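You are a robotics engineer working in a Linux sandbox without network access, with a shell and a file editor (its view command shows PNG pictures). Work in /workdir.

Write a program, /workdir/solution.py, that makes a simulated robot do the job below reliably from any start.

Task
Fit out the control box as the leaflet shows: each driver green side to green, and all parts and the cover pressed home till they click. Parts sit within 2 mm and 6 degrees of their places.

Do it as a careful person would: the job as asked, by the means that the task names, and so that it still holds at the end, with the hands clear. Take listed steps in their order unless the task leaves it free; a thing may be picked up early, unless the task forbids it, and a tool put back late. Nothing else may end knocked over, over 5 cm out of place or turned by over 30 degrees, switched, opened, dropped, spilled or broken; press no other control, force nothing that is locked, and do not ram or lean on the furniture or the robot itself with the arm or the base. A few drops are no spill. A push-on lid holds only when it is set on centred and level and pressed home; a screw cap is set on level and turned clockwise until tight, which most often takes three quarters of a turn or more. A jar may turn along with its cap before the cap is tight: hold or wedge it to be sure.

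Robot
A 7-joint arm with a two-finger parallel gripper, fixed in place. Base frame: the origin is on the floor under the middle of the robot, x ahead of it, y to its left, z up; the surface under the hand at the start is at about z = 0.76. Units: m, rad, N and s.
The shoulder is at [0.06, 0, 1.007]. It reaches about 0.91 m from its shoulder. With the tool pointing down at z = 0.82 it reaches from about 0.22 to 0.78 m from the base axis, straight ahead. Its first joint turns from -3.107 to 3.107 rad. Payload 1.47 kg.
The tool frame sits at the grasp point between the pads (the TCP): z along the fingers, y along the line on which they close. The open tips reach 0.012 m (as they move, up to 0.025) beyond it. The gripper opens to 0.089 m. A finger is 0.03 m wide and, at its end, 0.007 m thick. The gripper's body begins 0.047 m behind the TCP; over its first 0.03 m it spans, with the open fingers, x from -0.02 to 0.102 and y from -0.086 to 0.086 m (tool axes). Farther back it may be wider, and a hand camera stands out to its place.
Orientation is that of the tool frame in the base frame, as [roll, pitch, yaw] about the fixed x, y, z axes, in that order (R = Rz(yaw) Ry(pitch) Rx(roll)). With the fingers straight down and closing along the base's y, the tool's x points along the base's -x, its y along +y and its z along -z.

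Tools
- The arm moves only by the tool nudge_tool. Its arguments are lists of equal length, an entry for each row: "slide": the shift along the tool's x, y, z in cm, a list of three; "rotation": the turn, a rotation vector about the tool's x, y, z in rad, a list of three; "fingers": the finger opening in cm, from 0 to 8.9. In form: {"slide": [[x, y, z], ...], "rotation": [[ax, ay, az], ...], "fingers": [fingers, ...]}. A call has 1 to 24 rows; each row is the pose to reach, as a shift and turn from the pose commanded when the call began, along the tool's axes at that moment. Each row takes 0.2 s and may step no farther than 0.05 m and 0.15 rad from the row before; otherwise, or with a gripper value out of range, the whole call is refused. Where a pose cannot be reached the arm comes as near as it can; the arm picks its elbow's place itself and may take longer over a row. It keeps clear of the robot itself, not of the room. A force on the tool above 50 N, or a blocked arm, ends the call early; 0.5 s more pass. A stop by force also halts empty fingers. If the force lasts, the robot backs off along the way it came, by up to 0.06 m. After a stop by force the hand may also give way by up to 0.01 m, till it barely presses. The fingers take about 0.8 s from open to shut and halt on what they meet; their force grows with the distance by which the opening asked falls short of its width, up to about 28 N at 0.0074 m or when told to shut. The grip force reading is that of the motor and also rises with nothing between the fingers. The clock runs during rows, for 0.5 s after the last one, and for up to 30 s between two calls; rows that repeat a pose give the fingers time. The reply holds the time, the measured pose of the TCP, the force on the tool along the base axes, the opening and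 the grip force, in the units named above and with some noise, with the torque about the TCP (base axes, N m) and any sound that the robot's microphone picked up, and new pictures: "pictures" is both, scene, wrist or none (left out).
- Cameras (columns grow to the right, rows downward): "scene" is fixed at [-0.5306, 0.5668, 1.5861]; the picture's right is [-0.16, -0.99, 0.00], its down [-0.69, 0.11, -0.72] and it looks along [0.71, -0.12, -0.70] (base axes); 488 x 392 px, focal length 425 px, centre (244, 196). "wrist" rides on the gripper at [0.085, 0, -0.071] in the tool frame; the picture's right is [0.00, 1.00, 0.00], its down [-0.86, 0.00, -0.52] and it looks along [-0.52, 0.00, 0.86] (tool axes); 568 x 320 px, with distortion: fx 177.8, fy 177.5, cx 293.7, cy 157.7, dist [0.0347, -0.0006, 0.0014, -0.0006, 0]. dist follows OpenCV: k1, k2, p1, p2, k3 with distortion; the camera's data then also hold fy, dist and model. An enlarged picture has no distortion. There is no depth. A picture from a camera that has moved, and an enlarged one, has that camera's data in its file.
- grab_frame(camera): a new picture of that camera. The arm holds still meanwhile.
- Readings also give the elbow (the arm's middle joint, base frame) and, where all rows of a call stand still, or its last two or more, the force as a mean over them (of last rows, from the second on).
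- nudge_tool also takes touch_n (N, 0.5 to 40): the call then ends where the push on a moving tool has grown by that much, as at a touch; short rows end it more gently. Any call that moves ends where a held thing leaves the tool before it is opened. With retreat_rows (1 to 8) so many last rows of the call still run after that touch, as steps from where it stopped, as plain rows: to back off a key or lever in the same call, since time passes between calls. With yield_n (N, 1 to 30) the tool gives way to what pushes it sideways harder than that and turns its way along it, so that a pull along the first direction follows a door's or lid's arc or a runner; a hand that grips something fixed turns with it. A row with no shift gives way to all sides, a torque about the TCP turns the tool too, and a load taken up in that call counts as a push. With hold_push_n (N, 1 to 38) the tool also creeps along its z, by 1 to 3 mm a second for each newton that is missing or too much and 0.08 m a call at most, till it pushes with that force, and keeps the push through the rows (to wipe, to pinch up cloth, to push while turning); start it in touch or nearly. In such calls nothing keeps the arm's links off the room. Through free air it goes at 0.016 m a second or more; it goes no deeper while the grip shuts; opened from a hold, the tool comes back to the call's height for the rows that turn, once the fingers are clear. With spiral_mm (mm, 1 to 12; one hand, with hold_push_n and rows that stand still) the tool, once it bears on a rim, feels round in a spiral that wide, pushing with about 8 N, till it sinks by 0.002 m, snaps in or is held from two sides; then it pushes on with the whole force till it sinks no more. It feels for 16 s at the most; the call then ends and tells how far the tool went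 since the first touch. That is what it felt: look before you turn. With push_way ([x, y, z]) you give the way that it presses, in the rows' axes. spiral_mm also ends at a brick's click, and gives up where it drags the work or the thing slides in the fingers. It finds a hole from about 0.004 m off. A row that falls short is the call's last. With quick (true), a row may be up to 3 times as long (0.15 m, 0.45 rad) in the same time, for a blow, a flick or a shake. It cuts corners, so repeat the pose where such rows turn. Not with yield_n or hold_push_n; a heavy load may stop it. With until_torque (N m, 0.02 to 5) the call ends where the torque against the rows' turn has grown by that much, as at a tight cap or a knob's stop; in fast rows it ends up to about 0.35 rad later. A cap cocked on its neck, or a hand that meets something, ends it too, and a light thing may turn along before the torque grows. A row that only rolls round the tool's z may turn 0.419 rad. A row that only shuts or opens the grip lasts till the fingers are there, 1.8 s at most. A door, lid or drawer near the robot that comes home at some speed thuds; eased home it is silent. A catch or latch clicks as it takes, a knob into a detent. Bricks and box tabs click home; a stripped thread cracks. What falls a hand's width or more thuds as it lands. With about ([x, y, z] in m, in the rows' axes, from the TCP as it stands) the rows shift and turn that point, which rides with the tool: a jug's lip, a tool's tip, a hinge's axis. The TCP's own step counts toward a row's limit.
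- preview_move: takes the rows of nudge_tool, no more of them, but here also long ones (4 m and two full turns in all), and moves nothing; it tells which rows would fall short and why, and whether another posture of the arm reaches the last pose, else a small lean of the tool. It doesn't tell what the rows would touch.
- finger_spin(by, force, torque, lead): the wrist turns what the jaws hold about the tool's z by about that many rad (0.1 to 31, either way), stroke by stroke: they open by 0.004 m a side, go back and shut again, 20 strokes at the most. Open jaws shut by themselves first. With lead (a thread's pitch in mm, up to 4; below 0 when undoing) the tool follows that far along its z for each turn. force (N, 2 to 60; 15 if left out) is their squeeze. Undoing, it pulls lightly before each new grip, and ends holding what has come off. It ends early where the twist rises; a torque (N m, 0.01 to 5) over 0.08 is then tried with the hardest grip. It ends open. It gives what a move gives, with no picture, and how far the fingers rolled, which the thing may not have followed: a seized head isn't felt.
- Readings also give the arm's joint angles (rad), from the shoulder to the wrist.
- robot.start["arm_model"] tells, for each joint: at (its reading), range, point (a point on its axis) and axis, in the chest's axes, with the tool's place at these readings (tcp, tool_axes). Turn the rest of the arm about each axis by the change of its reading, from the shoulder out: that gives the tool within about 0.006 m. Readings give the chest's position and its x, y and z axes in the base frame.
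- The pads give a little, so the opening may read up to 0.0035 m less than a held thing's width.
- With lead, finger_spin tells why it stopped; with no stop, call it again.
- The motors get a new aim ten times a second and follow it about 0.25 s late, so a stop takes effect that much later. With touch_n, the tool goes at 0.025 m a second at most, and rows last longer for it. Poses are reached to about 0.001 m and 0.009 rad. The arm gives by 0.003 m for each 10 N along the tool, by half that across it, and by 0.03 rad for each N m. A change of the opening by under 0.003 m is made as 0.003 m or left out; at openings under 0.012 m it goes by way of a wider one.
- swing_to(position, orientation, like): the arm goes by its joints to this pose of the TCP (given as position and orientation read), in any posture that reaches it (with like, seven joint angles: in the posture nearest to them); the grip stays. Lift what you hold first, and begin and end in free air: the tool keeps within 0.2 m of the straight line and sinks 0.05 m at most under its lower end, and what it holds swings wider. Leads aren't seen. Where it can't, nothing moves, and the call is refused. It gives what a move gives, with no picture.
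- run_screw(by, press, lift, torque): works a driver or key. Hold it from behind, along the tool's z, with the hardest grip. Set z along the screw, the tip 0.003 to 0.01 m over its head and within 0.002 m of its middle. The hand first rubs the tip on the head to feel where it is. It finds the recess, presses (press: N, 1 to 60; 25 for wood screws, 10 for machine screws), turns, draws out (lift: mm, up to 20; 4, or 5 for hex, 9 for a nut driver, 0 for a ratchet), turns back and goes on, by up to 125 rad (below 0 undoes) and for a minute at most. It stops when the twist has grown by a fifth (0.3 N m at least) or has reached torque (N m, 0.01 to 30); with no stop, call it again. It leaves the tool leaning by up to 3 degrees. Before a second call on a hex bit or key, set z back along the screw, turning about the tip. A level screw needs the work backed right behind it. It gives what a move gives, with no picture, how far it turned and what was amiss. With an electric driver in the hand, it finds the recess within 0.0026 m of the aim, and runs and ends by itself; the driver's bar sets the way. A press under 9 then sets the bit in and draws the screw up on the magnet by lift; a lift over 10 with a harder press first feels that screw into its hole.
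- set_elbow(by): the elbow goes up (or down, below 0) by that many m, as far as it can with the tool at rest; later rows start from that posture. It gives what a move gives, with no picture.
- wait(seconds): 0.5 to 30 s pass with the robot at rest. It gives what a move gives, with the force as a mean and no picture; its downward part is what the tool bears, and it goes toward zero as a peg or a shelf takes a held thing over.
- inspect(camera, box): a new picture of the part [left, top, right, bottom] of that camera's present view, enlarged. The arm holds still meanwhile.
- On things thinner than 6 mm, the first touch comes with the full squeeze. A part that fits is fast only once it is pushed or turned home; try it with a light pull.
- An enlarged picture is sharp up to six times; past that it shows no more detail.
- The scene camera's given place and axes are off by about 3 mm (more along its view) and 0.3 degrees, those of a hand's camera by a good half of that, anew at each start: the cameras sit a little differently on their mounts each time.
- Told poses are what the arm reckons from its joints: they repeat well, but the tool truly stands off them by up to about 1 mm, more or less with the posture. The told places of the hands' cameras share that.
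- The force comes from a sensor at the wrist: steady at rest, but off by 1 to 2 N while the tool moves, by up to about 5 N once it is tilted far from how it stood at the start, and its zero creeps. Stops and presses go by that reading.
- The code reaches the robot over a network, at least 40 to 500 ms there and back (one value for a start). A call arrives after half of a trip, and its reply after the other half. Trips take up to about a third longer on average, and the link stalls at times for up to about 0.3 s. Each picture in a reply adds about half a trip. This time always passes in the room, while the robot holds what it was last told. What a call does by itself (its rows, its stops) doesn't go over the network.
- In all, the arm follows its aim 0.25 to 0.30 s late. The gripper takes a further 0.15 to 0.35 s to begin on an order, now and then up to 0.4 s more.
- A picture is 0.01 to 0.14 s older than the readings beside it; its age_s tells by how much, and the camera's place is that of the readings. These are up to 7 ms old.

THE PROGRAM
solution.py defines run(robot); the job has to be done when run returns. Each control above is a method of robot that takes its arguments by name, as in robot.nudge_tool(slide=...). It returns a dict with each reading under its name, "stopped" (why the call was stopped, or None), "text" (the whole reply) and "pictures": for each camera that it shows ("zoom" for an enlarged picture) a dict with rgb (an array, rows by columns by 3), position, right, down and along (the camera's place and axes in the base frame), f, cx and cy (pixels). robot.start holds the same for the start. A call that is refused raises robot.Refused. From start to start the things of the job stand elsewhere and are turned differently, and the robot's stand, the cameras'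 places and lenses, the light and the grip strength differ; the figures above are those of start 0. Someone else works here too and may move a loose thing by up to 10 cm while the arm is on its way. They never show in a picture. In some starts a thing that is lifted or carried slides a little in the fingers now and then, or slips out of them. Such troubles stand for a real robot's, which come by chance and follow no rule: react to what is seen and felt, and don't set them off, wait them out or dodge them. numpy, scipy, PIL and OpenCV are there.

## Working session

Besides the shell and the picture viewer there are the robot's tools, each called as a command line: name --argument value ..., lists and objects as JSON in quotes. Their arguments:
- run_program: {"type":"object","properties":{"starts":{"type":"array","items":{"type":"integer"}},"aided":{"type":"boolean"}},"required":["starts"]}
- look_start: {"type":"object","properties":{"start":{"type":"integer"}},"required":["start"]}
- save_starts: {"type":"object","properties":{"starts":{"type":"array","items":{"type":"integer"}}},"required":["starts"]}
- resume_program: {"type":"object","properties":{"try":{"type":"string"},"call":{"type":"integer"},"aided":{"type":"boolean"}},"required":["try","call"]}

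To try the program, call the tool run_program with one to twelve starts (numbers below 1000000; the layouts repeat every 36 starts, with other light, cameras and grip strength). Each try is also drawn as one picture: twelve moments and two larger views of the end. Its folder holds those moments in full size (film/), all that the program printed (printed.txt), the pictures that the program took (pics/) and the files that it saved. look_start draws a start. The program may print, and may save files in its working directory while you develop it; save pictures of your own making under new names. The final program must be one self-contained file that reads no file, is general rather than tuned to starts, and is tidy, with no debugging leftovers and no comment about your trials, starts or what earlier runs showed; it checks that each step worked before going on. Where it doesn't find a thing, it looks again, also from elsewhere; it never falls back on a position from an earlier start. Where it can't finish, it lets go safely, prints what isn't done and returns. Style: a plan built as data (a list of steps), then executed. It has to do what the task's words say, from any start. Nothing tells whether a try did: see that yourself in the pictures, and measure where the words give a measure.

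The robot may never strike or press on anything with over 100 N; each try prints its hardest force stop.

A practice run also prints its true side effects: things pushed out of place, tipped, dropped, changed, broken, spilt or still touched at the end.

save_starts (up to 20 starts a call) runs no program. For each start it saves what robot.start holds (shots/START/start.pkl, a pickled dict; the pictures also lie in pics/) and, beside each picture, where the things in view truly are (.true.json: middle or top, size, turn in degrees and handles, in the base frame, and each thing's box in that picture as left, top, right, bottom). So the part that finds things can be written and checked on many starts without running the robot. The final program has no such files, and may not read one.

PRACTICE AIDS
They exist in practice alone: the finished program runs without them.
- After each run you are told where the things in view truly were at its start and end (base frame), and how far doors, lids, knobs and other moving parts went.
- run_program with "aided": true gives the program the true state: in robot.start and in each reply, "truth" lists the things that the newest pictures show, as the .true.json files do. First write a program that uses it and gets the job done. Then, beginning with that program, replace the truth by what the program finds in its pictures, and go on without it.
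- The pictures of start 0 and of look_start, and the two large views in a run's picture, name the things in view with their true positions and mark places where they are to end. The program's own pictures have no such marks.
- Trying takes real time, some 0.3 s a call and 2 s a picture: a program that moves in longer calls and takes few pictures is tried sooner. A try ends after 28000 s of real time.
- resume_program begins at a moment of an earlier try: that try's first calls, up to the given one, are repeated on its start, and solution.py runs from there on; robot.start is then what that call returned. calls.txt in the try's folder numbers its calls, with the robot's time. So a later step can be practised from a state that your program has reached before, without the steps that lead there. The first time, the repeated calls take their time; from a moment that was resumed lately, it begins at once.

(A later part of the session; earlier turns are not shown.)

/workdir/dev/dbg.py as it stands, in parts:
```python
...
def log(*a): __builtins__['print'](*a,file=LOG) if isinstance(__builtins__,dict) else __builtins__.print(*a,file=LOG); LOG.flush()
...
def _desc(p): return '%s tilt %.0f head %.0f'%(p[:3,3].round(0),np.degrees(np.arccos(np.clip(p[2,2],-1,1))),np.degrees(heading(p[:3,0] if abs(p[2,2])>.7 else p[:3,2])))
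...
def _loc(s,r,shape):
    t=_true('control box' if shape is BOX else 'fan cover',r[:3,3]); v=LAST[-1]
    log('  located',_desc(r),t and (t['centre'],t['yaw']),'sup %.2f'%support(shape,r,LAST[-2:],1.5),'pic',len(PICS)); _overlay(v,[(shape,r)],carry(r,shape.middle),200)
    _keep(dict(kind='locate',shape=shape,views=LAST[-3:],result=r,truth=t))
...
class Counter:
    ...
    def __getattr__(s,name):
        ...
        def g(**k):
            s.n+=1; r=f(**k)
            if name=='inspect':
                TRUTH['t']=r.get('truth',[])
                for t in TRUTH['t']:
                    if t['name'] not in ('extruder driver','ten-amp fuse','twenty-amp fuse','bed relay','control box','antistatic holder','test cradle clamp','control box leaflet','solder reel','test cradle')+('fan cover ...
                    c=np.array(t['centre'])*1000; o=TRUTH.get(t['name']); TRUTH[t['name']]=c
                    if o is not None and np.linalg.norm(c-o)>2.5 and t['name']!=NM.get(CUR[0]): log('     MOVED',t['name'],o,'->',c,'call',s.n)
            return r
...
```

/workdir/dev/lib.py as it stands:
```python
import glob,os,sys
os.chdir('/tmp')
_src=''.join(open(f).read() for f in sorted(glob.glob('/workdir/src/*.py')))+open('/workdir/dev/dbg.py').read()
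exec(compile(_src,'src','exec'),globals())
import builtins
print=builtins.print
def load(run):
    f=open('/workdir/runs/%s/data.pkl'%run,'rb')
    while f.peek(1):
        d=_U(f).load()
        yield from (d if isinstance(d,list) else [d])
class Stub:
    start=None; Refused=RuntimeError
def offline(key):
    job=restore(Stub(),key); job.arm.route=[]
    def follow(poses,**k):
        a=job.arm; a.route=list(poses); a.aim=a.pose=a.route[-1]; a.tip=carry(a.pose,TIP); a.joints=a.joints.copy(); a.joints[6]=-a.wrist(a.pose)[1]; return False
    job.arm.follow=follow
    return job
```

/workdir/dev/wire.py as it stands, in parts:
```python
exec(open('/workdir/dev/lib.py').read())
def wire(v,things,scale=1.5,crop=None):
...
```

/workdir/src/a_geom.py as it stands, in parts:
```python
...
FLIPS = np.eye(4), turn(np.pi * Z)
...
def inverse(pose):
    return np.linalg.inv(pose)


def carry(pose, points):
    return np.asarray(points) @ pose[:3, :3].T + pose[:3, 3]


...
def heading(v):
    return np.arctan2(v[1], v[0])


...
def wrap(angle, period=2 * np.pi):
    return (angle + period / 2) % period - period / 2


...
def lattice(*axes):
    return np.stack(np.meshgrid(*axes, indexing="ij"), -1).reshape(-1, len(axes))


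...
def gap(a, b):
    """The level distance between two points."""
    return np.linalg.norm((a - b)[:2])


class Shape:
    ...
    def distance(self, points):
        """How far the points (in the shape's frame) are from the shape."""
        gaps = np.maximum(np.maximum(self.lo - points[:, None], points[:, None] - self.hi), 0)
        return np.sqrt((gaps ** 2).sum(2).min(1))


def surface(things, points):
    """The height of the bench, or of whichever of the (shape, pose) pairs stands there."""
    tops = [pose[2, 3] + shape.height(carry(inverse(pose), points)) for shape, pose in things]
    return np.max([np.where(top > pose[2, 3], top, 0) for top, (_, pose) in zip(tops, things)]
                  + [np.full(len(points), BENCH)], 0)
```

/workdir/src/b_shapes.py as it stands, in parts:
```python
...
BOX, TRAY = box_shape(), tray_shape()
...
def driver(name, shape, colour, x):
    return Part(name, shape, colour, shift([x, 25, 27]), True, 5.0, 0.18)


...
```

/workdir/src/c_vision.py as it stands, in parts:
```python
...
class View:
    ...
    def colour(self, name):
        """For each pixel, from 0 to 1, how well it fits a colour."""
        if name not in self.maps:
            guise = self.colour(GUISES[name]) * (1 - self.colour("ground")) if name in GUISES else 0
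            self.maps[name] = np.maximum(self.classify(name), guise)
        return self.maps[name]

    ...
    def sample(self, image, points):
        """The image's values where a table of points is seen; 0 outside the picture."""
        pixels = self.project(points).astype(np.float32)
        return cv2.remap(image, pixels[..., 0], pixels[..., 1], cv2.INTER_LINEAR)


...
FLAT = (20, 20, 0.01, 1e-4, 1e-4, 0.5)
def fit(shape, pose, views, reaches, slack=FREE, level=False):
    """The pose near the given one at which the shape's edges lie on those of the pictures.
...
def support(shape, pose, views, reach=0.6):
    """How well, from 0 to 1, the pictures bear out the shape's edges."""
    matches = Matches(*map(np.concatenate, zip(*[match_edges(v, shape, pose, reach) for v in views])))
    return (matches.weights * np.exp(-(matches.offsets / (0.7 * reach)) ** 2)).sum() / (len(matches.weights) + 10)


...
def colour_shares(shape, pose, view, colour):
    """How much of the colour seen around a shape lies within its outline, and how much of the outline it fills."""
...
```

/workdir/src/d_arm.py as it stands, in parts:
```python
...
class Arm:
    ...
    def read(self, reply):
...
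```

View /tmp/m.png

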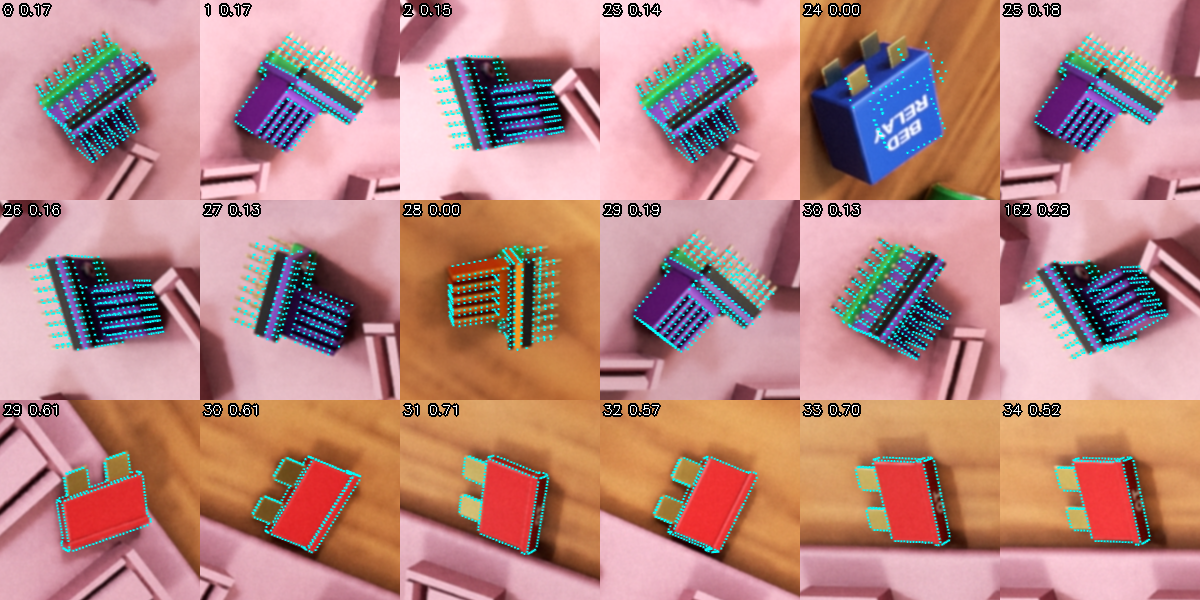

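```bash
cd /workdir && cat src/e_room.py
```

```text
# ---------------------------------------------------------------- the bench and what is on it

def bench_grid(edge, pitch, height, depths):
    """Points on the stretch of bench where the things of the job may lie."""
    return carry(edge, sheet(np.arange(*depths, pitch), np.arange(-800, 800, pitch), height))


class Room:
    """What is known of the bench, and how to move over it without touching anything."""

    def __init__(self, arm):
        self.arm = arm
        self.edge = shift([460, 0, BENCH])  # Only where the camera first looks for it.
        self.poses = {}
        self.overhangs = {}
        self.fitted = []
        self.views = []
        self.details = []
        self.emptied = []
        self.doubted = []
        self.carried, self.load = None, NOTHING
        self.stale = False

    def parts(self):
        """The parts in the box, as (shape, pose) pairs."""
        return [(part.shape, self.poses[BOX] @ part.seat) for part in self.fitted]

    def things(self):
        return [thing for thing in self.poses.items() if thing[0] is not self.carried] + self.parts()

    def relief(self, middle):
        """A function for the height of what stands under points near a place, or within a margin of them."""
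        heights = surface(self.things(), (middle + square(241, 1)).reshape(-1, 3)).reshape(241, 241)
        grown = [cv2.dilate(heights, np.ones((size, size))) for size in (1, 3, 5, 7)]

        def ground(points, margin=1):
            cells = np.clip(points - middle + 120.5, 0, 240).astype(int)
            return grown[margin][cells[..., 0], cells[..., 1]]
        return ground

    def refit(self, shape, views):
        """Make a big thing's pose better with close pictures of a piece of it."""
        poses = self.poses[shape], fit(shape, self.poses[shape], views, (3, 2, 1.5, 1), (2, 2, 0.01, 1e-4, 1e-4, 0.02))
        self.poses[shape] = max(poses, key=lambda pose: support(shape, pose, views, 1))

    def remember(self, view, more=()):
        """Note which of a picture's rays end on the bench or on a known thing."""
        view.clear = cv2.erode(cv2.medianBlur(view.colour("ground"), 3), np.ones((2, 2)))
        for shape, pose in [*self.things(), *more]:
            if shape is not TRAY:
                view.clear = np.maximum(view.clear, view.outline(shape, pose))
        view.clear[int(max(view.centre[1] + PALM_SLOPE * view.focal, 0)):] = 0
        view.maps.clear()
        return view

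    def doubt(self, points, views, margin):
        """For each row of points, how many were never seen to be clear."""
        height = np.maximum(points[..., 2:] - BENCH - margin, 0)
        clear = (self.depth(points) < 12) | (height[..., 0] > 290)
        for view, share in product(views, (0, 0.5, 1)):
            column = points * [1, 1, 0] + Z * (BENCH + share * height)
            clear = np.maximum(clear, view.sample(view.clear, column))
        return np.clip(1.6 - 2 * clear, 0, 1).sum(1)

    def risk(self, points, views, margin):
        """For each row of points, how many are in doubt or come near a known thing."""
        flat = points.reshape(-1, 3)
        near = np.zeros(len(flat))
        for shape, pose in self.things():
            local = carry(inverse(pose), flat)
            close = np.linalg.norm(local - shape.middle, axis=1) < shape.radius + margin
            near[close] = np.maximum(near[close], np.clip(1.5 - 1.5 * shape.distance(local[close]) / margin, 0, 2))
        return 2 * near.reshape(points.shape[:2]).sum(1) + self.doubt(points, views, margin)

    def depth(self, points):
        """How far the points lie behind the bench's front edge."""
        return carry(inverse(self.edge), points)[..., 0]

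    def overhang_risk(self, poses):
        """A cost for each pose in which the hand, or what it holds, comes near something that leans over the bench."""
        points, risks = np.r_[SKIN, self.load].T, np.zeros(len(poses))
        for sides, (k, pose) in product(self.overhangs.values(), enumerate(poses)):
            local = sides @ pose
            clearance = (local[:, :3] @ points + local[:, 3:]).max(0).min()
            risks[k] += 16 * max(1 - clearance / 12, 0) ** 2
        return risks

    def body_risk(self, poses, extra=NOTHING):
        points = np.array([carry(pose, np.r_[BODY_POINTS, self.load, extra]) for pose in poses])
        return 2 * self.risk(points, self.views, 8) + self.overhang_risk(poses)

    def sidestep(self, pose):
        """The pose itself if nothing overhangs it, or else one beside it from which the hand can rise."""
        def way(step):
            return [shift(s) @ pose for s in (0.3 * step, 0.6 * step, *(step + Z * rise for rise in range(0, 200, 25)))]

        risks = self.overhang_risk(way(0 * Z))
        if risks.max() < risks[0] + 0.5:
            return pose
        steps = [length * (level(a) + 0.4 * Z) for length in (15, 30, 50, 80) for a in np.arange(12) * np.pi / 6]
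        return shift(min(steps, key=lambda step: gap(step, 0) / 40 + self.body_risk(way(step)).sum())) @ pose

    def come_out(self):
        """Bring the hand out from under whatever overhangs it."""
        beside = self.sidestep(self.arm.aim)
        if beside is not self.arm.aim:
            self.arm.move(beside, pace=15)

    def best(self, poses, costs, extra=NOTHING):
        """The index of the pose that is easiest to reach and least likely to touch anything."""
        strains = np.array([self.arm.strain(pose) for pose in poses])
        if strains.min() > 100:
            raise NoRoom("out of reach")
        return (costs + np.where(strains > 100, np.inf, strains) + self.body_risk(poses, extra)).argmin()

    def aloft(self, pose, heights, leeway, upright):
        """The pose shifted toward a lane behind the edge, and raised; if asked, with the fingers down.

        The first of two heights holds up to the lane, the second farther back.
        """
        tip = carry(pose, TIP)
        tip += np.clip(125 - self.depth(tip), *leeway) * self.edge[:3, 0]
        tip[2] = max(tip[2], BENCH + np.interp(self.depth(tip), (130, 200), heights))
        return tool_at(tip, turn(upright * turn_onto(pose[:3, 2], -Z)) @ axes_of(pose))

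    def exposure(self, way):
        """A cost for the chance that a load which slips on a way bounces over the bench's edge."""
        tips = np.array([carry(pose, TIP) for pose in way])
        return 50 * np.exp(-2 * self.depth(tips) / np.clip(tips[:, 2] - BENCH, 10, 65)).mean() * bool(self.carried)

    def route(self, up, over, spin, back, early, extra):
        """A way from one raised pose to another that climbs only where it must, and the cost of its climbing.

        It bends by `back` toward the robot, and makes the share `early` of its turn in its first half.
        """
        def raised(pose, lift):
            return self.arm.within_reach(shift(lift * Z) @ pose)

        blend = [up] + glide(up, over, spin)
        middle = (carry(up, TIP) + carry(over, TIP)) / 2 - back * self.edge[:3, 0]
        via = tool_at(middle, axes_of(blend[int(early * (len(blend) - 1))]))
        first = wrap(heading(via[:3, 1]) - heading(up[:3, 1]) - early * spin) + early * spin
        way, lifts = [up] + glide(up, via, first) + glide(via, over, spin - first), np.arange(0, 280, 25)
        levels = np.zeros(len(way), int)
        for k in np.flatnonzero(self.body_risk([raised(pose, 0) for pose in way], extra) > 0.3):
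            levels[k] = (self.body_risk([raised(way[k], lift) for lift in lifts], extra) + lifts / 80).argmin()
        apart = np.abs(np.arange(len(way)) - np.arange(len(way))[:, None])
        lifts = lifts[(levels - np.maximum(apart - 1, 0)).max(1)]
        return list(map(raised, way, lifts)), lifts.mean() / (20 if self.carried else 50)

    def sink(self, goal):
        """Come down to the goal warily, since somebody may have put a thing there."""
        tilting = abs(tilt_of(goal) - tilt_of(self.arm.pose)) > 0.2
        if self.arm.follow(glide(self.arm.aim, goal, pace=10), touch_n=12 if tilting else 6):
            self.stale = True
            self.arm.rise(20)
            raise Trouble("something is in the way")

    def travel(self, goal):
        """Go to the goal, from the side if something overhangs it."""
        self.come_out()
        self.arm.untangle()
        beside = self.sidestep(goal)
        self.cross(beside)
        if beside is not goal:
            self.sink(goal)

    def cross(self, goal):
        """Go to the goal by the lowest way that is clear; a load is kept low and off the edge, in case it slips."""
        arm = self.arm
        extra = lattice([-16, 16], np.array([-1, 1]) * (arm.width / 2 + 10), [TIP[2] + 6])
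        hang = carry(goal, TIP)[2] - carry(goal, np.r_[extra, self.load])[:, 2].min()
        far, spin = gap(arm.tip, carry(goal, TIP)) > 70, arm.spin_to(goal)
        # Turning while the hand leans much can turn the wrist over.
        hazard = 6 * max(tilt_of(arm.pose) - 0.3, tilt_of(goal) - 0.3, 0) * min(abs(spin) + far, 1.5)
        leeways, clearances = {(0, 0): 0}, [(70, 70) if far else (14, 14)]
        if far and self.carried:
            leeways, clearances = {(0, 75): 0, (-80, 75): 0.3, (-160, 75): 0.5, (0, 0): 0.5}, [(22, 40), (40, 40)]
        ways = product((0,) if self.carried else (0, 120), (0.5, 0, 1), leeways, {0, hazard > 0.3}, clearances)
        least = np.inf
        for cost, (back, early, leeway, upright, clearance) in sorted(
                (0.02 * w[0] + 0.3 * (w[1] != 0.5) + leeways[w[2]] - hazard * w[3] + w[4][0] / 25, w) for w in ways):
            if cost < least - 0.2:
                ends = [self.aloft(pose, hang + np.array(clearance), leeway, upright) for pose in (arm.aim, goal)]
                way, climb = self.route(*ends, spin, back, early, extra)
                up, over = (tool_at(carry(way[k], TIP), axes_of(pose)) for k, pose in ((0, arm.aim), (-1, goal)))
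                way = glide(arm.aim, up, pace=20) + glide(up, way[0]) + way[1:-1] + glide(way[-1], over)
                descent = glide(over, goal, pace=20)
                twist = max(abs(arm.wrist(pose)[1]) for pose in way)
                cost += climb + self.exposure(way) + 10 * max(twist - 2.9, 0)
                cost += self.body_risk(way + descent, extra).sum()
                if cost < least:
                    least, chosen = cost, way + [pose for pose in descent if carry(pose, TIP)[2] > BENCH + hang + 60]
        if chosen[-1][2, 3] - goal[2, 3] < 8:
            arm.follow(chosen + glide(chosen[-1], goal, pace=20))
        else:
            arm.follow(chosen)
            self.sink(goal)

    def stand_over(self, point, offsets, yaw=None, spins=np.arange(-4, 5) / 2, tilt=0.0, unlike=None):
        """Go to where a point lies at one of some offsets in the tool's frame, to see it unlike from another eye."""
        bearing = heading(point - self.arm.shoulder)
        yaw = bearing if yaw is None else yaw
        poses, costs = [], []
        for offset, spin, lean, rise in product(offsets, spins, (0, 0.15, 0.3, 0.45, 0.6), (0, 40, 90)):
            axes = turn(-lean * level(bearing + np.pi / 2)) @ tool_axes(yaw + spin, tilt)
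            poses.append(tool_at(point, axes, offset + Z * rise))
            costs.append(abs(spin) + 2 * lean + rise / 20)
            if unlike is not None:
                apart = np.linalg.norm(unit(carry(poses[-1], CAMERA) - point) - unit(unlike - point))
                costs[-1] += 20 * max(0.5 - apart, 0)
        fingers = finger_points(self.arm.width)[::4]
        pose = poses[self.best(poses, costs, fingers)]
        if self.body_risk([pose], fingers)[0] > 10:
            raise NoRoom("the hand has no room to look")
        self.travel(pose)

    # ------------------------------------------------------------ the big things

    def make_out(self, view):
        """Find the big things, roughly, in a wide picture; tells whether it shows them."""
        grid, found = bench_grid(self.edge, 4, 0, (40, 330)), {}
        for shape in (BOX, COVER, TRAY):
            poses = [fit(shape, pose, [view], (8, 6, 4, 3), FLAT) for pose in standing_poses(shape, view, grid, 5)]
            found[shape] = max(poses, key=lambda pose: standing_rating(shape, pose, view))
        if support(BOX, found[BOX], [view], 3) < 0.1:
            return False
        if self.fitted and found[BOX][:3, 0] @ self.poses[BOX][:3, 0] < 0:
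            found[BOX] = found[BOX] @ FLIPS[1]
        self.poses = found
        self.views = [self.remember(view)]
        return True

    def note_overhang(self, shape, corners):
        """Keep the hand off a solid with these corners, and far enough below it to lift a part."""
        self.overhangs[shape] = np.unique(ConvexHull(np.r_[corners, corners - 40 * Z]).equations.round(4), axis=0)

    def find_leaflet(self, view):
        poses = [fit(LEAFLET, pose, [view], (20, 14, 9, 6, 4), FLAT, level=True)
                 for pose in leaflet_poses(view, bench_grid(self.edge, 12, 0, (0, 160)))]
        pose = max(poses, key=lambda p: support(LEAFLET, p, [view], 4))
        end = min(carry(pose, [[0, -170, 100], [0, 170, 100]]), key=lambda point: gap(point, view.eye))
        views = [view, self.arm.look(end, 300)]
        pose = fit(LEAFLET, pose, views, (8, 5, 3, 2), FLAT, level=True)
        if support(LEAFLET, pose, views, 3) > 0.1:
            self.note_overhang(LEAFLET, carry(pose, LEAFLET.corners))

    def find_clamp(self, view):
        pose = standing_poses(CRADLE, view, bench_grid(self.edge, 4, 0, (100, 560)), 1, unseen=0)[0]
        views = [self.arm.look(pose[:3, 3] + 40 * Z, 260)]
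        poses = [fit(CRADLE, pose @ turn(quarter * np.pi / 2 * Z), views, (14, 10, 6, 4, 3, 2), FLAT)
                 for quarter in range(4)]
        pose = max(poses, key=lambda p: support(CRADLE, p, views, 2)
                   + 0.2 * views[0].sample(views[0].colour("red"), carry(p, KNOB)[None]).mean())
        if support(CRADLE, pose, views, 2) > 0.1:
            self.note_overhang(CRADLE, carry(pose, CLAMP))

    def look_down(self, aside):
        """A picture from high above, aimed to have the bench's front edge just past the fingers."""
        arm = self.arm
        bearing, reach = heading(self.edge[:3, 0]) + aside, gap(self.edge[:3, 3], 0) + 130
        axes = tool_axes(bearing, 0.4 + max(reach - 590, 0) / 600)
        goal = tool_at(np.clip(reach, 470, 590) * level(bearing) + Z * (BENCH + 520), axes, CAMERA)
        arm.rise_to(300)
        arm.follow(glide(arm.aim, goal, arm.spin_to(goal)))
        arm.lift_elbow()
        arm.set_gain()
        return arm.look()

    def overview(self):
        """Look at the bench until its edge shows where it was aimed at, if need be also from both sides."""
        self.arm.untangle()
        for aside in (0, 0, 0, 0.5, -0.5):
            view, aimed = self.look_down(aside), self.edge
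            edge, contrast = front_edge(view)
            if contrast > 0.1:
                self.edge = edge
                if (aside or gap(edge[:3, 3], aimed[:3, 3]) < 30) and self.make_out(view):
                    self.find_leaflet(view)
                    self.find_clamp(view)
                    return
        raise Trouble("the control box is nowhere to be seen")

    def measure_box(self):
        """Fit the box from three sides, which also tells how the camera sits on the hand."""
        arm, middle = self.arm, carry(self.poses[BOX], BOX.middle)
        views = []
        for spin, tilt in ((0.9, 0), (0, 0.3), (-0.9, 0)):
            self.stand_over(middle, [(35, 0, 115)], heading(middle) + spin, (0, -0.3, 0.3, -0.6, 0.6), tilt)
            views.append(arm.look(middle, 165, self.parts()))
            self.views.append(self.remember(arm.look()))
        pose, mount = calibrate(BOX, self.poses[BOX], views)
        if min(support(BOX, pose, [view], 1) for view in views) < 0.2:
            raise Trouble("the box is not where it was seen")
        self.poses[BOX], arm.mount = pose, mount
        for view in self.views + self.details:
            view.pose = view.told @ mount
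        trays = [fit(TRAY, self.poses[TRAY] @ flip, self.details, (5, 3, 2, 1.5), FLAT) for flip in FLIPS]
        self.poses[TRAY] = max(trays, key=lambda tray: support(TRAY, tray, self.details, 1.5))

    def locate(self, shape):
        """Find the box or the cover anew, since somebody may have moved it."""
        arm, near = self.arm, carry(self.poses[shape], shape.middle) * [1, 1, 0] + Z * BENCH
        aside = np.array([60, 0, 30]) * (self.carried is COVER)
        self.stand_over(near, [aside + (45, 0, 250)])
        view = arm.look(near, 380)
        poses = [shift(near) @ turn(heading(self.poses[shape][:3, 0]) * Z)]
        poses += standing_poses(shape, view, near + square(90, 4), 3)
        poses = [fit(shape, pose, [view], (6, 4, 3, 2), FLAT) for pose in poses]
        pose = max(poses, key=lambda p: standing_rating(shape, p, view))
        middle, views = carry(pose, shape.middle), []
        self.poses[shape] = pose
        aside += (0, 0, 40 * (shape is COVER and support(shape, pose, [view], 2) < 0.28))
        for offset in ((70, 0, 130), (0, 30, 140)):
            self.stand_over(middle, [aside + offset])
            views.append(arm.look(middle, 200, self.parts() * (shape is BOX)))
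        poses = [fit(shape, pose, views, (4, 3, 2, 1.5, 1), FLAT)]
        if shape is COVER and min(gap(place, self.poses[BOX][:3, 3]) for place in (near, middle)) < 160:
            poses += perched_poses(views, middle)
        if shape is COVER and max(support(shape, p, views, 1.5) for p in poses) < 0.28:
            poses += tumbled_poses(views, middle)
        self.poses[shape] = max(poses, key=lambda p: support(shape, p, views, 1.5))
        if support(shape, self.poses[shape], views, 1.5) < (0.15 if self.poses[shape][2, 2] > 0.7 else 0.28):
            self.stale = True
            raise Trouble("the box or its cover is not where it was seen")
        return self.poses[shape]

    # ------------------------------------------------------------ the loose parts

    def scan(self, spot):
        """Two pictures from above that show the bench from front to back around a spot."""
        self.stand_over(spot, [(-20, 0, 345)], heading(self.edge[:3, 0]), (0,), 0.2)
        self.keep(self.arm.look())
        return [self.arm.look(spot + way * self.edge[:3, 0], 230, self.parts()) for way in (-85, 85)]

    def keep(self, view):
        """Add a wide picture to the first few and the last few."""
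        self.views = self.views[:6] + self.views[6:][-3:] + [self.remember(view)]

    def survey(self, stations=(-60, 230), depths=(170,)):
        """Scan the bench at stations along its edge, counted from the box, and at depths behind the edge."""
        along = carry(inverse(self.edge), self.poses[BOX][:3, 3])[1]
        self.emptied, self.details = [], []
        for depth, station in product(depths, stations):
            spot = carry(self.edge, [depth, along + station, 0])
            if gap(spot, self.arm.shoulder) < 950:
                with suppress(NoRoom):
                    self.details += self.scan(spot)

    def doubts(self, place):
        """How often something near this place has proved not to be the part that was sought."""
        return sum(gap(place, other) < 30 for other in self.doubted)

    def patches(self, colour, views, grid):
        """Patches of a colour as (score, place) pairs, with less weight on those that proved to be something else."""
        found = []
        for view in views:
            for score, place in spots(view, colour, grid):
                rise = surface(self.things(), place[None])[0] + 8 - place[2]
                place = place + (view.eye - place) * rise / (view.eye[2] - place[2])
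                found.append((score / (1 + self.doubts(place)), place))
            view.maps.clear()
        return found

    def sightings(self, colour, near=None):
        """Where a colour shows, the likeliest first: in the survey, or else in a new scan around a point."""
        if near is None:
            found = [(score * np.interp(self.depth(place), (280, 360), (1, 0.4)), place)
                     for score, place in self.patches(colour, self.details, bench_grid(self.edge, 2, 8, (0, 560)))
                     if all(gap(place, other) > 16 for other in self.emptied)]
        else:
            spot = near * [1, 1, 0] + Z * BENCH
            found = self.patches(colour, self.scan(spot), spot + 8 * Z + square(160, 2))
            found = [(score / (50 + gap(place, near)), place) for score, place in found]
        places = []
        for _, place in sorted(found, key=lambda spot: -spot[0]):
            reachable = gap(place, self.arm.shoulder) < 880 and self.depth(place) > 4
            if reachable and all(gap(place, other) > 16 for other in places):
                places.append(place)
        return places

    def close_look(self, colour, near):
        """Two close pictures of a part that should lie near a point, and the point made better.

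        Each further look at a place is from another side, to get out of any glare.
        """
        arm, looks = self.arm, self.doubts(near)
        yaw = heading(near - arm.shoulder) + 1.3 * np.sin(2 * looks)
        self.stand_over(near, [((60, 5, 25)[looks % 3], 0, 100)], yaw)
        self.keep(arm.look())
        found = self.patches(colour, [arm.look(near, 120, self.parts())], near + square(50, 2))
        if not found:
            return None, near
        near = max(found, key=lambda spot: spot[0] / (15 + gap(spot[1], near)))[1]
        first = arm.look(near, 80, self.parts())
        offsets = [(-10, 30, 100), (-10, -30, 100), (45, 85, 95), (45, -85, 95)]
        self.stand_over(near, offsets, heading(arm.pose[:3, 0]), (0, -0.4, 0.4), unlike=first.eye)
        return [first, arm.look(near, 80, self.parts())], near
```

```bash
cd /workdir && cat > dev/t1.py <<'EOF'
exec(open('/workdir/dev/lib.py').read())
n=0
for d in load('064_start272'):
    if d.get('kind')!='pose': continue
    n+=1
    sc,pose=d['result']; shape=d['shape']
    if gap(pose[:3,3],[687,262,0])<5 and n<60:
        views=d['views']; corners=carry(pose,shape.corners)
        sunk=(surface(d['things'],corners)-corners[:,2]).max()
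        print(n,'%.2f'%sc,'sup %.2f'%support(shape,pose,views),'sunk %.1f'%sunk,[np.round(colour_shares(shape,pose,v,'purple'),2) for v in views],[_desc(p) for s,p in d['things'] if s is TRAY])
        last=d
        if n<3:
            ims=[np.concatenate([v.rgb[...,::-1],np.repeat(v.colour('purple')[...,None],3,2),np.repeat(v.colour('lilac')[...,None],3,2),np.repeat(v.colour('pink')[...,None],3,2)],1) for v in views]
            w=min(i.shape[1] for i in ims)
            cv2.imwrite('/tmp/m.png',cv2.resize(np.concatenate([i[:,:w] for i in ims]).clip(0,1)*255,None,fx=1400/w,fy=1400/w))
            for v in views: print(np.percentile(v.hue,[10,50,90]),np.percentile(v.saturation,[10,50,90]),np.percentile(v.brightness,[10,50,90]))
    if n>60: break
EOF
python3 dev/t1.py
```

```text
1 0.18 sup 0.33 sunk 7.4 [array([0.81, 0.42], dtype=float32), array([0.93, 0.39], dtype=float32)] ['[695. 295. 760.] tilt 0 head 92']
[ 24.57 340.75 350.24] [0.19 0.24 0.65] [0.54 0.96 1.03]
[ 25.06 342.37 351.93] [0.2  0.28 0.7 ] [0.53 0.85 0.93]
2 0.18 sup 0.33 sunk 7.0 [array([0.94, 0.41], dtype=float32), array([0.95, 0.58], dtype=float32)] ['[695. 295. 760.] tilt 0 head 92']
[ 24.71 340.63 347.54] [0.2  0.36 0.65] [0.61 0.88 0.96]
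[ 23.91 336.41 348.24] [0.19 0.46 0.64] [0.57 0.94 1.02]
3 0.15 sup 0.31 sunk 6.7 [array([0.94, 0.46], dtype=float32), array([0.8 , 0.42], dtype=float32)] ['[695. 295. 760.] tilt 0 head 92']
16 0.15 sup 0.30 sunk 6.9 [array([0.88, 0.33], dtype=float32), array([0.93, 0.39], dtype=float32)] ['[695. 295. 760.] tilt 0 head 92']
18 0.19 sup 0.34 sunk 7.2 [array([0.94, 0.42], dtype=float32), array([0.95, 0.58], dtype=float32)] ['[695. 295. 760.] tilt 0 head 92']
19 0.17 sup 0.32 sunk 6.9 [array([0.94, 0.5 ], dtype=float32), array([0.79, 0.4 ], dtype=float32)] ['[695. 295. 760.] tilt 0 head 92']
20 0.14 sup 0.31 sunk 5.9 [array([0.82, 0.4 ], dtype=float32), array([0.91, 0.48], dtype=float32)] ['[696. 295. 760.] tilt 0 head 92']
22 0.19 sup 0.34 sunk 7.1 [array([0.94, 0.42], dtype=float32), array([0.95, 0.57], dtype=float32)] ['[695. 295. 760.] tilt 0 head 92']
23 0.14 sup 0.30 sunk 7.3 [array([0.87, 0.43], dtype=float32), array([0.9 , 0.35], dtype=float32)] ['[695. 295. 760.] tilt 0 head 92']
30 0.19 sup 0.34 sunk 5.4 [array([0.88, 0.46], dtype=float32), array([0.75, 0.46], dtype=float32)] ['[695. 294. 760.] tilt 0 head 92']
31 0.19 sup 0.34 sunk 7.1 [array([0.94, 0.4 ], dtype=float32), array([0.95, 0.59], dtype=float32)] ['[695. 295. 760.] tilt 0 head 92']
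32 0.13 sup 0.29 sunk 7.2 [array([0.92, 0.38], dtype=float32), array([0.93, 0.38], dtype=float32)] ['[695. 295. 760.] tilt 0 head 92']
33 0.14 sup 0.30 sunk 7.0 [array([0.92, 0.42], dtype=float32), array([0.83, 0.45], dtype=float32)] ['[695. 295. 760.] tilt 0 head 92']
35 0.18 sup 0.33 sunk 7.3 [array([0.94, 0.41], dtype=float32), array([0.95, 0.58], dtype=float32)] ['[694. 295. 760.] tilt 0 head 92']
36 0.17 sup 0.32 sunk 7.1 [array([0.87, 0.41], dtype=float32), array([0.92, 0.39], dtype=float32)] ['[695. 295. 760.] tilt 0 head 92']
37 0.14 sup 0.30 sunk 7.2 [array([0.93, 0.44], dtype=float32), array([0.8 , 0.46], dtype=float32)] ['[695. 295. 760.] tilt 0 head 92']
40 0.15 sup 0.31 sunk 7.4 [array([0.93, 0.45], dtype=float32), array([0.92, 0.38], dtype=float32)] ['[696. 294. 760.] tilt 0 head 92']
42 0.18 sup 0.33 sunk 7.4 [array([0.93, 0.41], dtype=float32), array([0.95, 0.56], dtype=float32)] ['[695. 295. 760.] tilt 0 head 92']
43 0.19 sup 0.34 sunk 7.5 [array([0.89, 0.41], dtype=float32), array([0.93, 0.42], dtype=float32)] ['[695. 295. 760.] tilt 0 head 92']
44 0.17 sup 0.32 sunk 6.9 [array([0.9 , 0.42], dtype=float32), array([0.88, 0.48], dtype=float32)] ['[695. 295. 760.] tilt 0 head 92']
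46 0.17 sup 0.32 sunk 7.4 [array([0.9 , 0.39], dtype=float32), array([0.95, 0.5 ], dtype=float32)] ['[695. 295. 760.] tilt 0 head 92']
47 0.21 sup 0.36 sunk 7.4 [array([0.89, 0.39], dtype=float32), array([0.95, 0.48], dtype=float32)] ['[695. 295. 760.] tilt 0 head 92']
48 0.16 sup 0.31 sunk 7.1 [array([0.9 , 0.42], dtype=float32), array([0.88, 0.46], dtype=float32)] ['[695. 295. 760.] tilt 0 head 92']
49 0.16 sup 0.31 sunk 7.4 [array([0.85, 0.38], dtype=float32), array([0.93, 0.41], dtype=float32)] ['[695. 295. 760.] tilt 0 head 92']
50 0.19 sup 0.34 sunk 7.5 [array([0.93, 0.37], dtype=float32), array([0.95, 0.55], dtype=float32)] ['[695. 295. 760.] tilt 0 head 92']
51 0.16 sup 0.31 sunk 6.9 [array([0.91, 0.42], dtype=float32), array([0.82, 0.47], dtype=float32)] ['[695. 296. 760.] tilt 0 head 92']
53 0.15 sup 0.30 sunk 7.4 [array([0.94, 0.52], dtype=float32), array([0.92, 0.37], dtype=float32)] ['[695. 295. 760.] tilt 0 head 92']
55 0.14 sup 0.30 sunk 7.3 [array([0.92, 0.48], dtype=float32), array([0.93, 0.38], dtype=float32)] ['[695. 295. 760.] tilt 0 head 92']
58 0.12 sup 0.32 sunk 7.8 [array([0.89, 0.38], dtype=float32), array([0.94, 0.46], dtype=float32)] ['[696. 295. 760.] tilt 0 head 92']
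59 0.20 sup 0.35 sunk 7.4 [array([0.94, 0.41], dtype=float32), array([0.95, 0.57], dtype=float32)] ['[695. 295. 760.] tilt 0 head 92'][ WARN:0@0.538] global loadsave.cpp:1063 imwrite_ Unsupported depth image for selected encoder is fallbacked to CV_8U.
```

View /tmp/m.png

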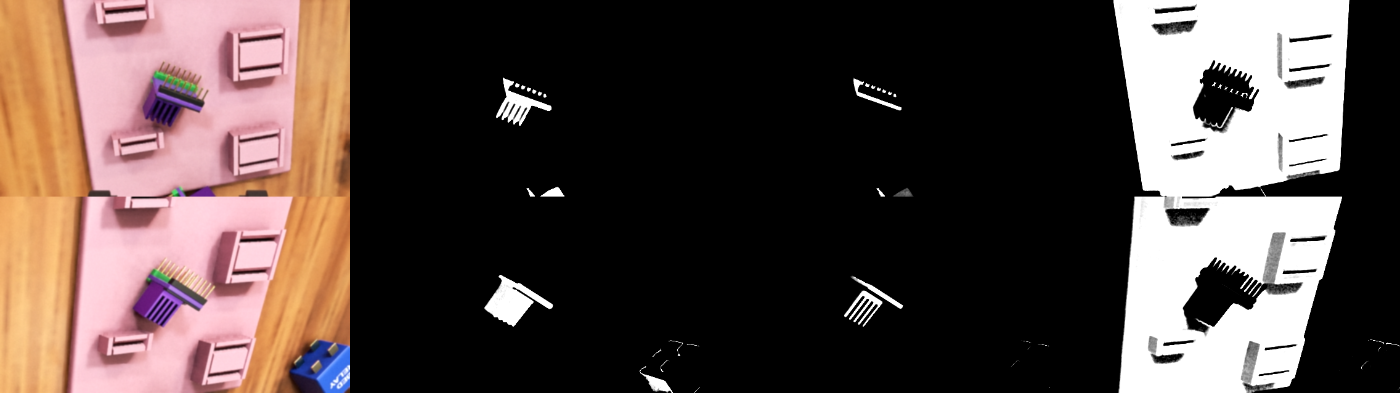

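```bash
cd /workdir && cat > dev/t1.py <<'EOF'
exec(open('/workdir/dev/lib.py').read())
import glob
for run in sorted(os.path.basename(r) for r in glob.glob('/workdir/runs/0[56]*')):
    if not os.path.exists('/workdir/runs/%s/data.pkl'%run): continue
    if run[:3]<'056': continue
    n=0; out=[]
    try:
      for d in load(run):
        if d.get('kind')!='pose': continue
        tray=[p for s,p in d['things'] if s is TRAY or len(s.lo)==8]
        if not tray: continue
        tray=tray[0]
        if not out: 
            t=[t for t in d['truth'] if t['name']=='antistatic holder']
            out.append('head %.0f true %s'%(np.degrees(heading(tray[:3,0])),t and t[0].get('yaw')))
        if TRAY.distance(carry(inverse(tray),[d['near']]))[0]<15 and n<4:
            n+=1; views=d['views']
            s=[support(TRAY,fit(TRAY,tray@f,views,(3,2,1.5,1),(2,2,.01,1e-4,1e-4,.02)),views,1) for f in FLIPS]
            out.append('%.2f/%.2f'%tuple(s))
    except Exception as e: out.append(repr(e)[:40])
    print(run,*out,flush=True)
EOF
python3 dev/t1.py
```

```text
056_start27 head -45 true -45.0 0.27/0.25 0.32/0.27 0.34/0.30 0.29/0.25
056_start63 head -45 true [] 0.39/0.33 0.36/0.28 0.35/0.26
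058_start27
059_start0
059_start13
059_start19
059_start27
059_start6
059_start8
060_start13 head -90 true -90.0
060_start27 head -45 true -45.0 0.29/0.27
060_start63 head -45 true -45.0 0.35/0.28 0.40/0.33
060_start99 head -45 true -45.0 0.37/0.32
061_start219 head -85 true -86.0 0.27/0.26 0.29/0.27 0.27/0.28
061_start222 head -90 true -90.0 0.28/0.26
061_start232 head -90 true -90.0 0.20/0.20 0.31/0.22 0.20/0.19 0.28/0.25
061_start236 head -88 true -88.0 0.21/0.14 0.20/0.13 0.32/0.22
061_start238 head -90 true -90.0 0.23/0.20 0.26/0.16 0.26/0.20
061_start240 head -90 true -90.0 0.16/0.16 0.13/0.16
062_start219
063_start219
064_start255 head -85 true -86.0 0.29/0.27 0.28/0.26 0.26/0.27
064_start258 head -90 true -90.0 0.31/0.19 0.28/0.21
064_start268 head -90 true -90.0 0.22/0.20 0.31/0.21 0.24/0.22 0.19/0.19
064_start272 head 92 true -88.0 0.20/0.26 0.20/0.25 0.12/0.15 0.13/0.17
064_start274 head -90 true -90.0 0.21/0.20 0.25/0.20
064_start276 head -90 true -90.0 0.26/0.21 0.26/0.23 0.21/0.21 0.32/0.34
```

```bash
cd /workdir && ls ck | wc -l && du -sh ck && ls runs/064_start272 | head -20 && grep -n "def restore" -B22 -A28 dev/dbg.py | cut -c1-200; df -h /workdir | tail -1; cat src/a_geom.py | sed -n 95,180p
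```

```text
1124
13G	ck
calls.txt
data.pkl
film
film.png
log.txt
ov.npy
ov0.png
ov1.png
ov2.png
ov3.png
ov4.png
ov5.png
pics
printed.txt
solution.py
136-        return g
137-class _P(pickle.Pickler):
138-    def persistent_id(s,o):
139-        if isinstance(o,Counter): return 'robot'
140-        if isinstance(o,Shape): return next((k for k,v in _SH.items() if v is o),None) or ('shape',o.blocks)
141-        if isinstance(o,Part): return ('part',[p.name for p in PARTS].index(o.name))
142-        if isinstance(o,Shove): return None
143-        if isinstance(o,Grasp): return ('grasp',tuple(o))
144-        if isinstance(o,View): return ('view',o.pic,(o.told,o.pose,o.others),getattr(o,'clear',np.zeros(0)).astype(np.float16))
145-class _U(pickle.Unpickler):
146-    def persistent_load(s,i):
147-        if i=='robot': return COUNT[0]
148-        if isinstance(i,str): return _SH[i]
149-        if i[0]=='shape': return Shape(i[1],50)
150-        if i[0]=='part': return PARTS[i[1]]
151-        if i[0]=='grasp': return Grasp(*i[1])
152-        v=View(i[1],i[2][0],np.eye(4),i[1].get('gain',GAIN[0]),i[2][2]); v.pose=i[2][1]; v.clear=i[3].astype(np.float32); return v
153-CKID='%05d'%(hash((time.time(),os.getpid()))%100000)
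154-def checkpoint(job,tag):
155-    d={n:{k:v for k,v in vars(o).items() if k not in('arm','room','hand')} for n,o in dict(job=job,arm=job.arm,room=job.room,hand=job.hand).items()}
156-    os.makedirs('/workdir/ck',exist_ok=True)
157-    _P(open('/workdir/ck/%s_%d_%s.pkl'%(CKID,job.arm.robot.n,tag),'wb')).dump(d); log('== ck %s_%d'%(CKID,job.arm.robot.n))
158:def restore(robot,key):
159-    Counter(robot,int(key.split('_')[1])); d=_U(open(_glob.glob('/workdir/ck/%s_*'%key)[0],'rb')).load()
160-    job=Job.__new__(Job); job.arm=Arm.__new__(Arm); job.room=Room.__new__(Room); job.hand=Hand.__new__(Hand)
161-    for n,o in dict(job=job,arm=job.arm,room=job.room,hand=job.hand).items(): vars(o).update(d[n])
162-    job.room.overhangs=getattr(job.room,'overhangs',{}); job.closed=getattr(job,'closed',False); job.hand.expected=getattr(job.hand,'expected',[]); job.hand.guesses=getattr(job.hand,'guesses',[]);
163-    return job
164-def run_steps(robot,steps,job=None):
165-    job=job or Job(Counter(robot))
166-    try:
167-        for k in steps:
168-            step=PLAN[k]; print(step.name); CUR[0]=step.arguments and step.arguments[0].colour
169-            for _ in range(step.tries):
170-                if k>1: checkpoint(job,str(k))
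171-                if succeeds(lambda: step.action(job,*step.arguments),robot,1): break
172-                succeeds(job.recover,robot,4)
173-            else: print('GAVE UP'); break
174-        import resource; print('END cpu %.0f rss %d'%(time.process_time(),resource.getrusage(0).ru_maxrss/1000),[resource.getrlimit(k) for k in (resource.RLIMIT_AS,resource.RLIMIT_CPU,resource.RLI
175-    finally: _save()
176-    return job
177-import traceback
178-def succeeds(action,robot,tries):
179-    for _ in range(tries):
180-        try: action(); return True
181-        except (Trouble,robot.Refused) as t: print(f"  {t}")
182-        except Exception as t: print('  BUG',traceback.format_exc()[-700:])
183-    return False
184-_nu=Arm.nudge
185-def _nudge(self,poses,pressing=False,**o):
186-    r=None
/dev/vda        252G   25G   57G  31% /
def sheet(xs, ys, z):
    return lattice(xs, ys, [z]).reshape(len(xs), len(ys), 3)


def gap(a, b):
    """The level distance between two points."""
    return np.linalg.norm((a - b)[:2])


class Shape:
    """A rigid thing made of blocks (x0, x1, y0, y1, z0, z1, colour)."""

    def __init__(self, blocks, step=1.2):
        self.blocks = blocks
        bounds = np.array([b[:6] for b in blocks], float).reshape(-1, 3, 2)
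        self.lo, self.hi = bounds.min(2), bounds.max(2)
        self.colours = sorted({b[6] for b in blocks})
        self.colour = np.array([self.colours.index(b[6]) for b in blocks])
        self.middle = (self.lo.min(0) + self.hi.max(0)) / 2
        self.radius = np.linalg.norm(self.hi.max(0) - self.middle)
        self.corners = np.concatenate([lattice(*b) for b in bounds])
        sides = ConvexHull(self.corners).equations
        weight = np.average((self.lo + self.hi) / 2, 0, (self.hi - self.lo).prod(1))
        feet = weight - (sides @ [*weight, 1])[:, None] * sides[:, :3]
        self.rests = -sides[(feet @ sides[:, :3].T + sides[:, 3]).max(1) < 1e-6, :3]
        points, axes = [], []
        for lo, hi in zip(self.lo, self.hi):
            for axis in range(3):
                count = min(int((hi - lo)[axis] / step), 24)
                spans = [(lo[k], hi[k]) for k in range(3)]
                spans[axis] = np.linspace(lo[axis], hi[axis], count + 2)[1:-1]
                points.append(lattice(*spans))
                axes += [axis] * (4 * count)
        self.edge_points, self.edge_ways = np.concatenate(points), np.eye(3)[axes]

    def cast(self, origin, rays):
        """Each ray's first hit: distance in ray lengths, block (-1: none) and face axis."""
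        slope = (1 / np.where(np.abs(rays) < 1e-9, 1e-9, rays)).astype(np.float32)
        enter, leave = [], np.inf
        for k in range(3):
            a = slope[:, k, None] * (self.lo[:, k] - origin[k]).astype(np.float32)
            b = slope[:, k, None] * (self.hi[:, k] - origin[k]).astype(np.float32)
            enter.append(np.minimum(a, b))
            leave = np.minimum(leave, np.maximum(a, b))
        hit = np.maximum(np.maximum(enter[0], enter[1]), enter[2])
        hit[(hit > leave) | (hit < 0)] = np.inf
        rows, block = np.arange(len(rays)), hit.argmin(1)
        face = np.argmax([e[rows, block] for e in enter], 0)
        hit = hit[rows, block]
        return hit, np.where(np.isfinite(hit), block, -1), face

    def lowest(self, pose):
        return carry(pose, self.corners)[:, 2].min()

    def settled(self, pose, floor=BENCH):
        """The nearest pose in which the shape rests on a level floor."""
        ups = self.rests @ pose[:3, :3].T
        pose = turn_about(carry(pose, self.middle), turn_onto(ups[ups[:, 2].argmax()], Z)) @ pose
        return shift(Z * (floor - self.lowest(pose))) @ pose

    def height(self, points):
        """The height of the shape's top at the points (in the shape's frame); 0 beside it."""
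        over = ((points[:, None, :2] > self.lo[:, :2]) & (points[:, None, :2] < self.hi[:, :2])).all(2)
        return (over * self.hi[:, 2]).max(1)

    def cheeks(self, axis):
        """Points on the two outermost faces across an axis, which a grip along it bears on."""
        sides = []
        for bounds, end in ((self.lo, self.lo[:, axis].min()), (self.hi, self.hi[:, axis].max())):
            outer = np.abs(bounds[:, axis] - end) < 0.5
            lo, hi = self.lo[outer].min(0), self.hi[outer].max(0)
            lo[axis] = hi[axis] = end
            sides.append(np.unique(lattice(*np.linspace(lo, hi, 13)[1::2].T), axis=0))
        return np.array(sides)

    def distance(self, points):
        """How far the points (in the shape's frame) are from the shape."""
        gaps = np.maximum(np.maximum(self.lo - points[:, None], points[:, None] - self.hi), 0)
        return np.sqrt((gaps ** 2).sum(2).min(1))


def surface(things, points):
    """The height of the bench, or of whichever of the (shape, pose) pairs stands there."""
    tops = [pose[2, 3] + shape.height(carry(inverse(pose), points)) for shape, pose in things]
    return np.max([np.where(top > pose[2, 3], top, 0) for top, (_, pose) in zip(tops, things)]
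                  + [np.full(len(points), BENCH)], 0)
```

```bash
cd /workdir && cat > dev/t2.py <<'EOF'
exec(open('/workdir/dev/lib.py').read())
import glob,re
TOPS=np.concatenate([lattice(np.linspace(lo[0],hi[0],9),np.linspace(lo[1],hi[1],9),[10]) for lo,hi in zip(TRAY.lo[1:],TRAY.hi[1:])])
for r in sorted(glob.glob('/workdir/runs/0[456]*/log.txt')):
    tx=open(r).read(); m=re.search(r'fit the X driver[^\n]*\n== ck (\S+)',tx)
    if not m or not glob.glob('/workdir/ck/%s_*'%m.group(1)): continue
    try: job=offline(m.group(1))
    except Exception as e: print(r,repr(e)[:50]); continue
    room=job.room; D=room.details
    if not D: continue
    T=[fit(TRAY,room.poses[TRAY]@f,D,(5,3,2,1.5),FLAT) for f in FLIPS]
    rel=wrap(heading(T[0][:3,0])-heading(room.edge[:3,0]))
    s=[support(TRAY,t,D,1.5) for t in T]
    e=[sum(v.sample(v.colour('edge'),carry(t,TOPS)[None]).mean() for v in D) for t in T]
    print(r.split('/')[3],'rel %.0f'%np.degrees(rel),'sup %.2f/%.2f'%tuple(s),'edge %.2f/%.2f'%tuple(e),flush=True)
EOF
timeout 550 python3 dev/t2.py
```

```text
041_start44 rel -91 sup 0.43/0.32 edge 1.18/0.40
041_start49 rel -90 sup 0.39/0.31 edge 1.43/0.38
041_start50 rel -90 sup 0.39/0.32 edge 1.62/0.49
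041_start52 rel -90 sup 0.34/0.27 edge 1.37/0.38
041_start53 rel -90 sup 0.41/0.37 edge 1.34/0.40
041_start55 rel -86 sup 0.38/0.32 edge 1.32/0.40
042_start40 rel -90 sup 0.47/0.46 edge 1.32/0.41
042_start42 rel -90 sup 0.38/0.32 edge 1.57/0.47
042_start43 rel -90 sup 0.53/0.41 edge 1.30/0.37
042_start47 rel -83 sup 0.38/0.32 edge 1.36/0.38
042_start73 rel -90 sup 0.39/0.32 edge 1.46/0.41
042_start75 rel -85 sup 0.35/0.32 edge 1.52/0.46
043_start20 rel -88 sup 0.37/0.35 edge 1.37/0.37
043_start21 rel -85 sup 0.41/0.33 edge 1.14/0.42
043_start22 rel -90 sup 0.39/0.34 edge 1.59/0.68
043_start23 rel 90 sup 0.31/0.37 edge 0.37/1.39
043_start24 rel -90 sup 0.37/0.31 edge 1.72/0.49
043_start25 rel -90 sup 0.49/0.39 edge 1.27/0.43
045_start23 rel -90 sup 0.36/0.28 edge 1.41/0.37
045_start56 rel -88 sup 0.37/0.34 edge 1.24/0.34
045_start57 rel -85 sup 0.44/0.35 edge 1.14/0.40
045_start58 rel -90 sup 0.40/0.35 edge 1.65/0.70
045_start59 rel -90 sup 0.39/0.35 edge 1.26/0.34
045_start60 rel -90 sup 0.36/0.31 edge 1.72/0.54
050_start108 rel -89 sup 0.23/0.36 edge 1.16/0.31
050_start110 rel -90 sup 0.39/0.34 edge 1.39/0.38
050_start112 rel -89 sup 0.46/0.40 edge 1.32/0.39
050_start117 rel -90 sup 0.46/0.36 edge 1.25/0.34
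050_start127 rel 94 sup 0.33/0.40 edge 0.46/1.39
050_start23 rel -90 sup 0.38/0.31 edge 1.39/0.38
052_start108 rel -89 sup 0.46/0.38 edge 1.15/0.32
052_start150 rel -90 sup 0.33/0.29 edge 1.66/0.57
052_start157 rel -90 sup 0.45/0.35 edge 1.48/0.43
052_start162 rel -90 sup 0.36/0.28 edge 1.43/0.38
052_start166 rel -90 sup 0.37/0.30 edge 1.70/0.72
052_start168 rel -90 sup 0.42/0.35 edge 1.74/0.54
056_start27 rel -90 sup 0.34/0.28 edge 1.34/0.37
056_start63 rel -89 sup 0.49/0.43 edge 1.39/0.36
060_start13 rel -90 sup 0.39/0.31 edge 1.38/0.39
060_start27 rel -90 sup 0.37/0.33 edge 1.35/0.36
060_start63 rel -90 sup 0.45/0.38 edge 1.40/0.36
060_start99 rel -90 sup 0.34/0.29 edge 1.17/0.32
061_start219 rel -85 sup 0.35/0.30 edge 1.57/0.41
061_start222 rel -90 sup 0.35/0.29 edge 1.79/0.55
061_start232 rel -90 sup 0.42/0.34 edge 1.38/0.41
061_start236 rel -88 sup 0.23/0.18 edge 1.18/0.34
061_start238 rel -90 sup 0.35/0.28 edge 1.56/0.66
061_start240 rel -89 sup 0.32/0.28 edge 1.67/0.61
064_start255 rel -85 sup 0.38/0.32 edge 1.54/0.39
064_start258 rel -90 sup 0.42/0.36 edge 1.75/0.51
064_start268 rel -90 sup 0.38/0.30 edge 1.28/0.36
064_start272 rel 92 sup 0.35/0.35 edge 0.43/1.24
064_start274 rel -90 sup 0.34/0.29 edge 1.61/0.67
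064_start276 rel -90 sup 0.39/0.35 edge 1.65/0.51
```

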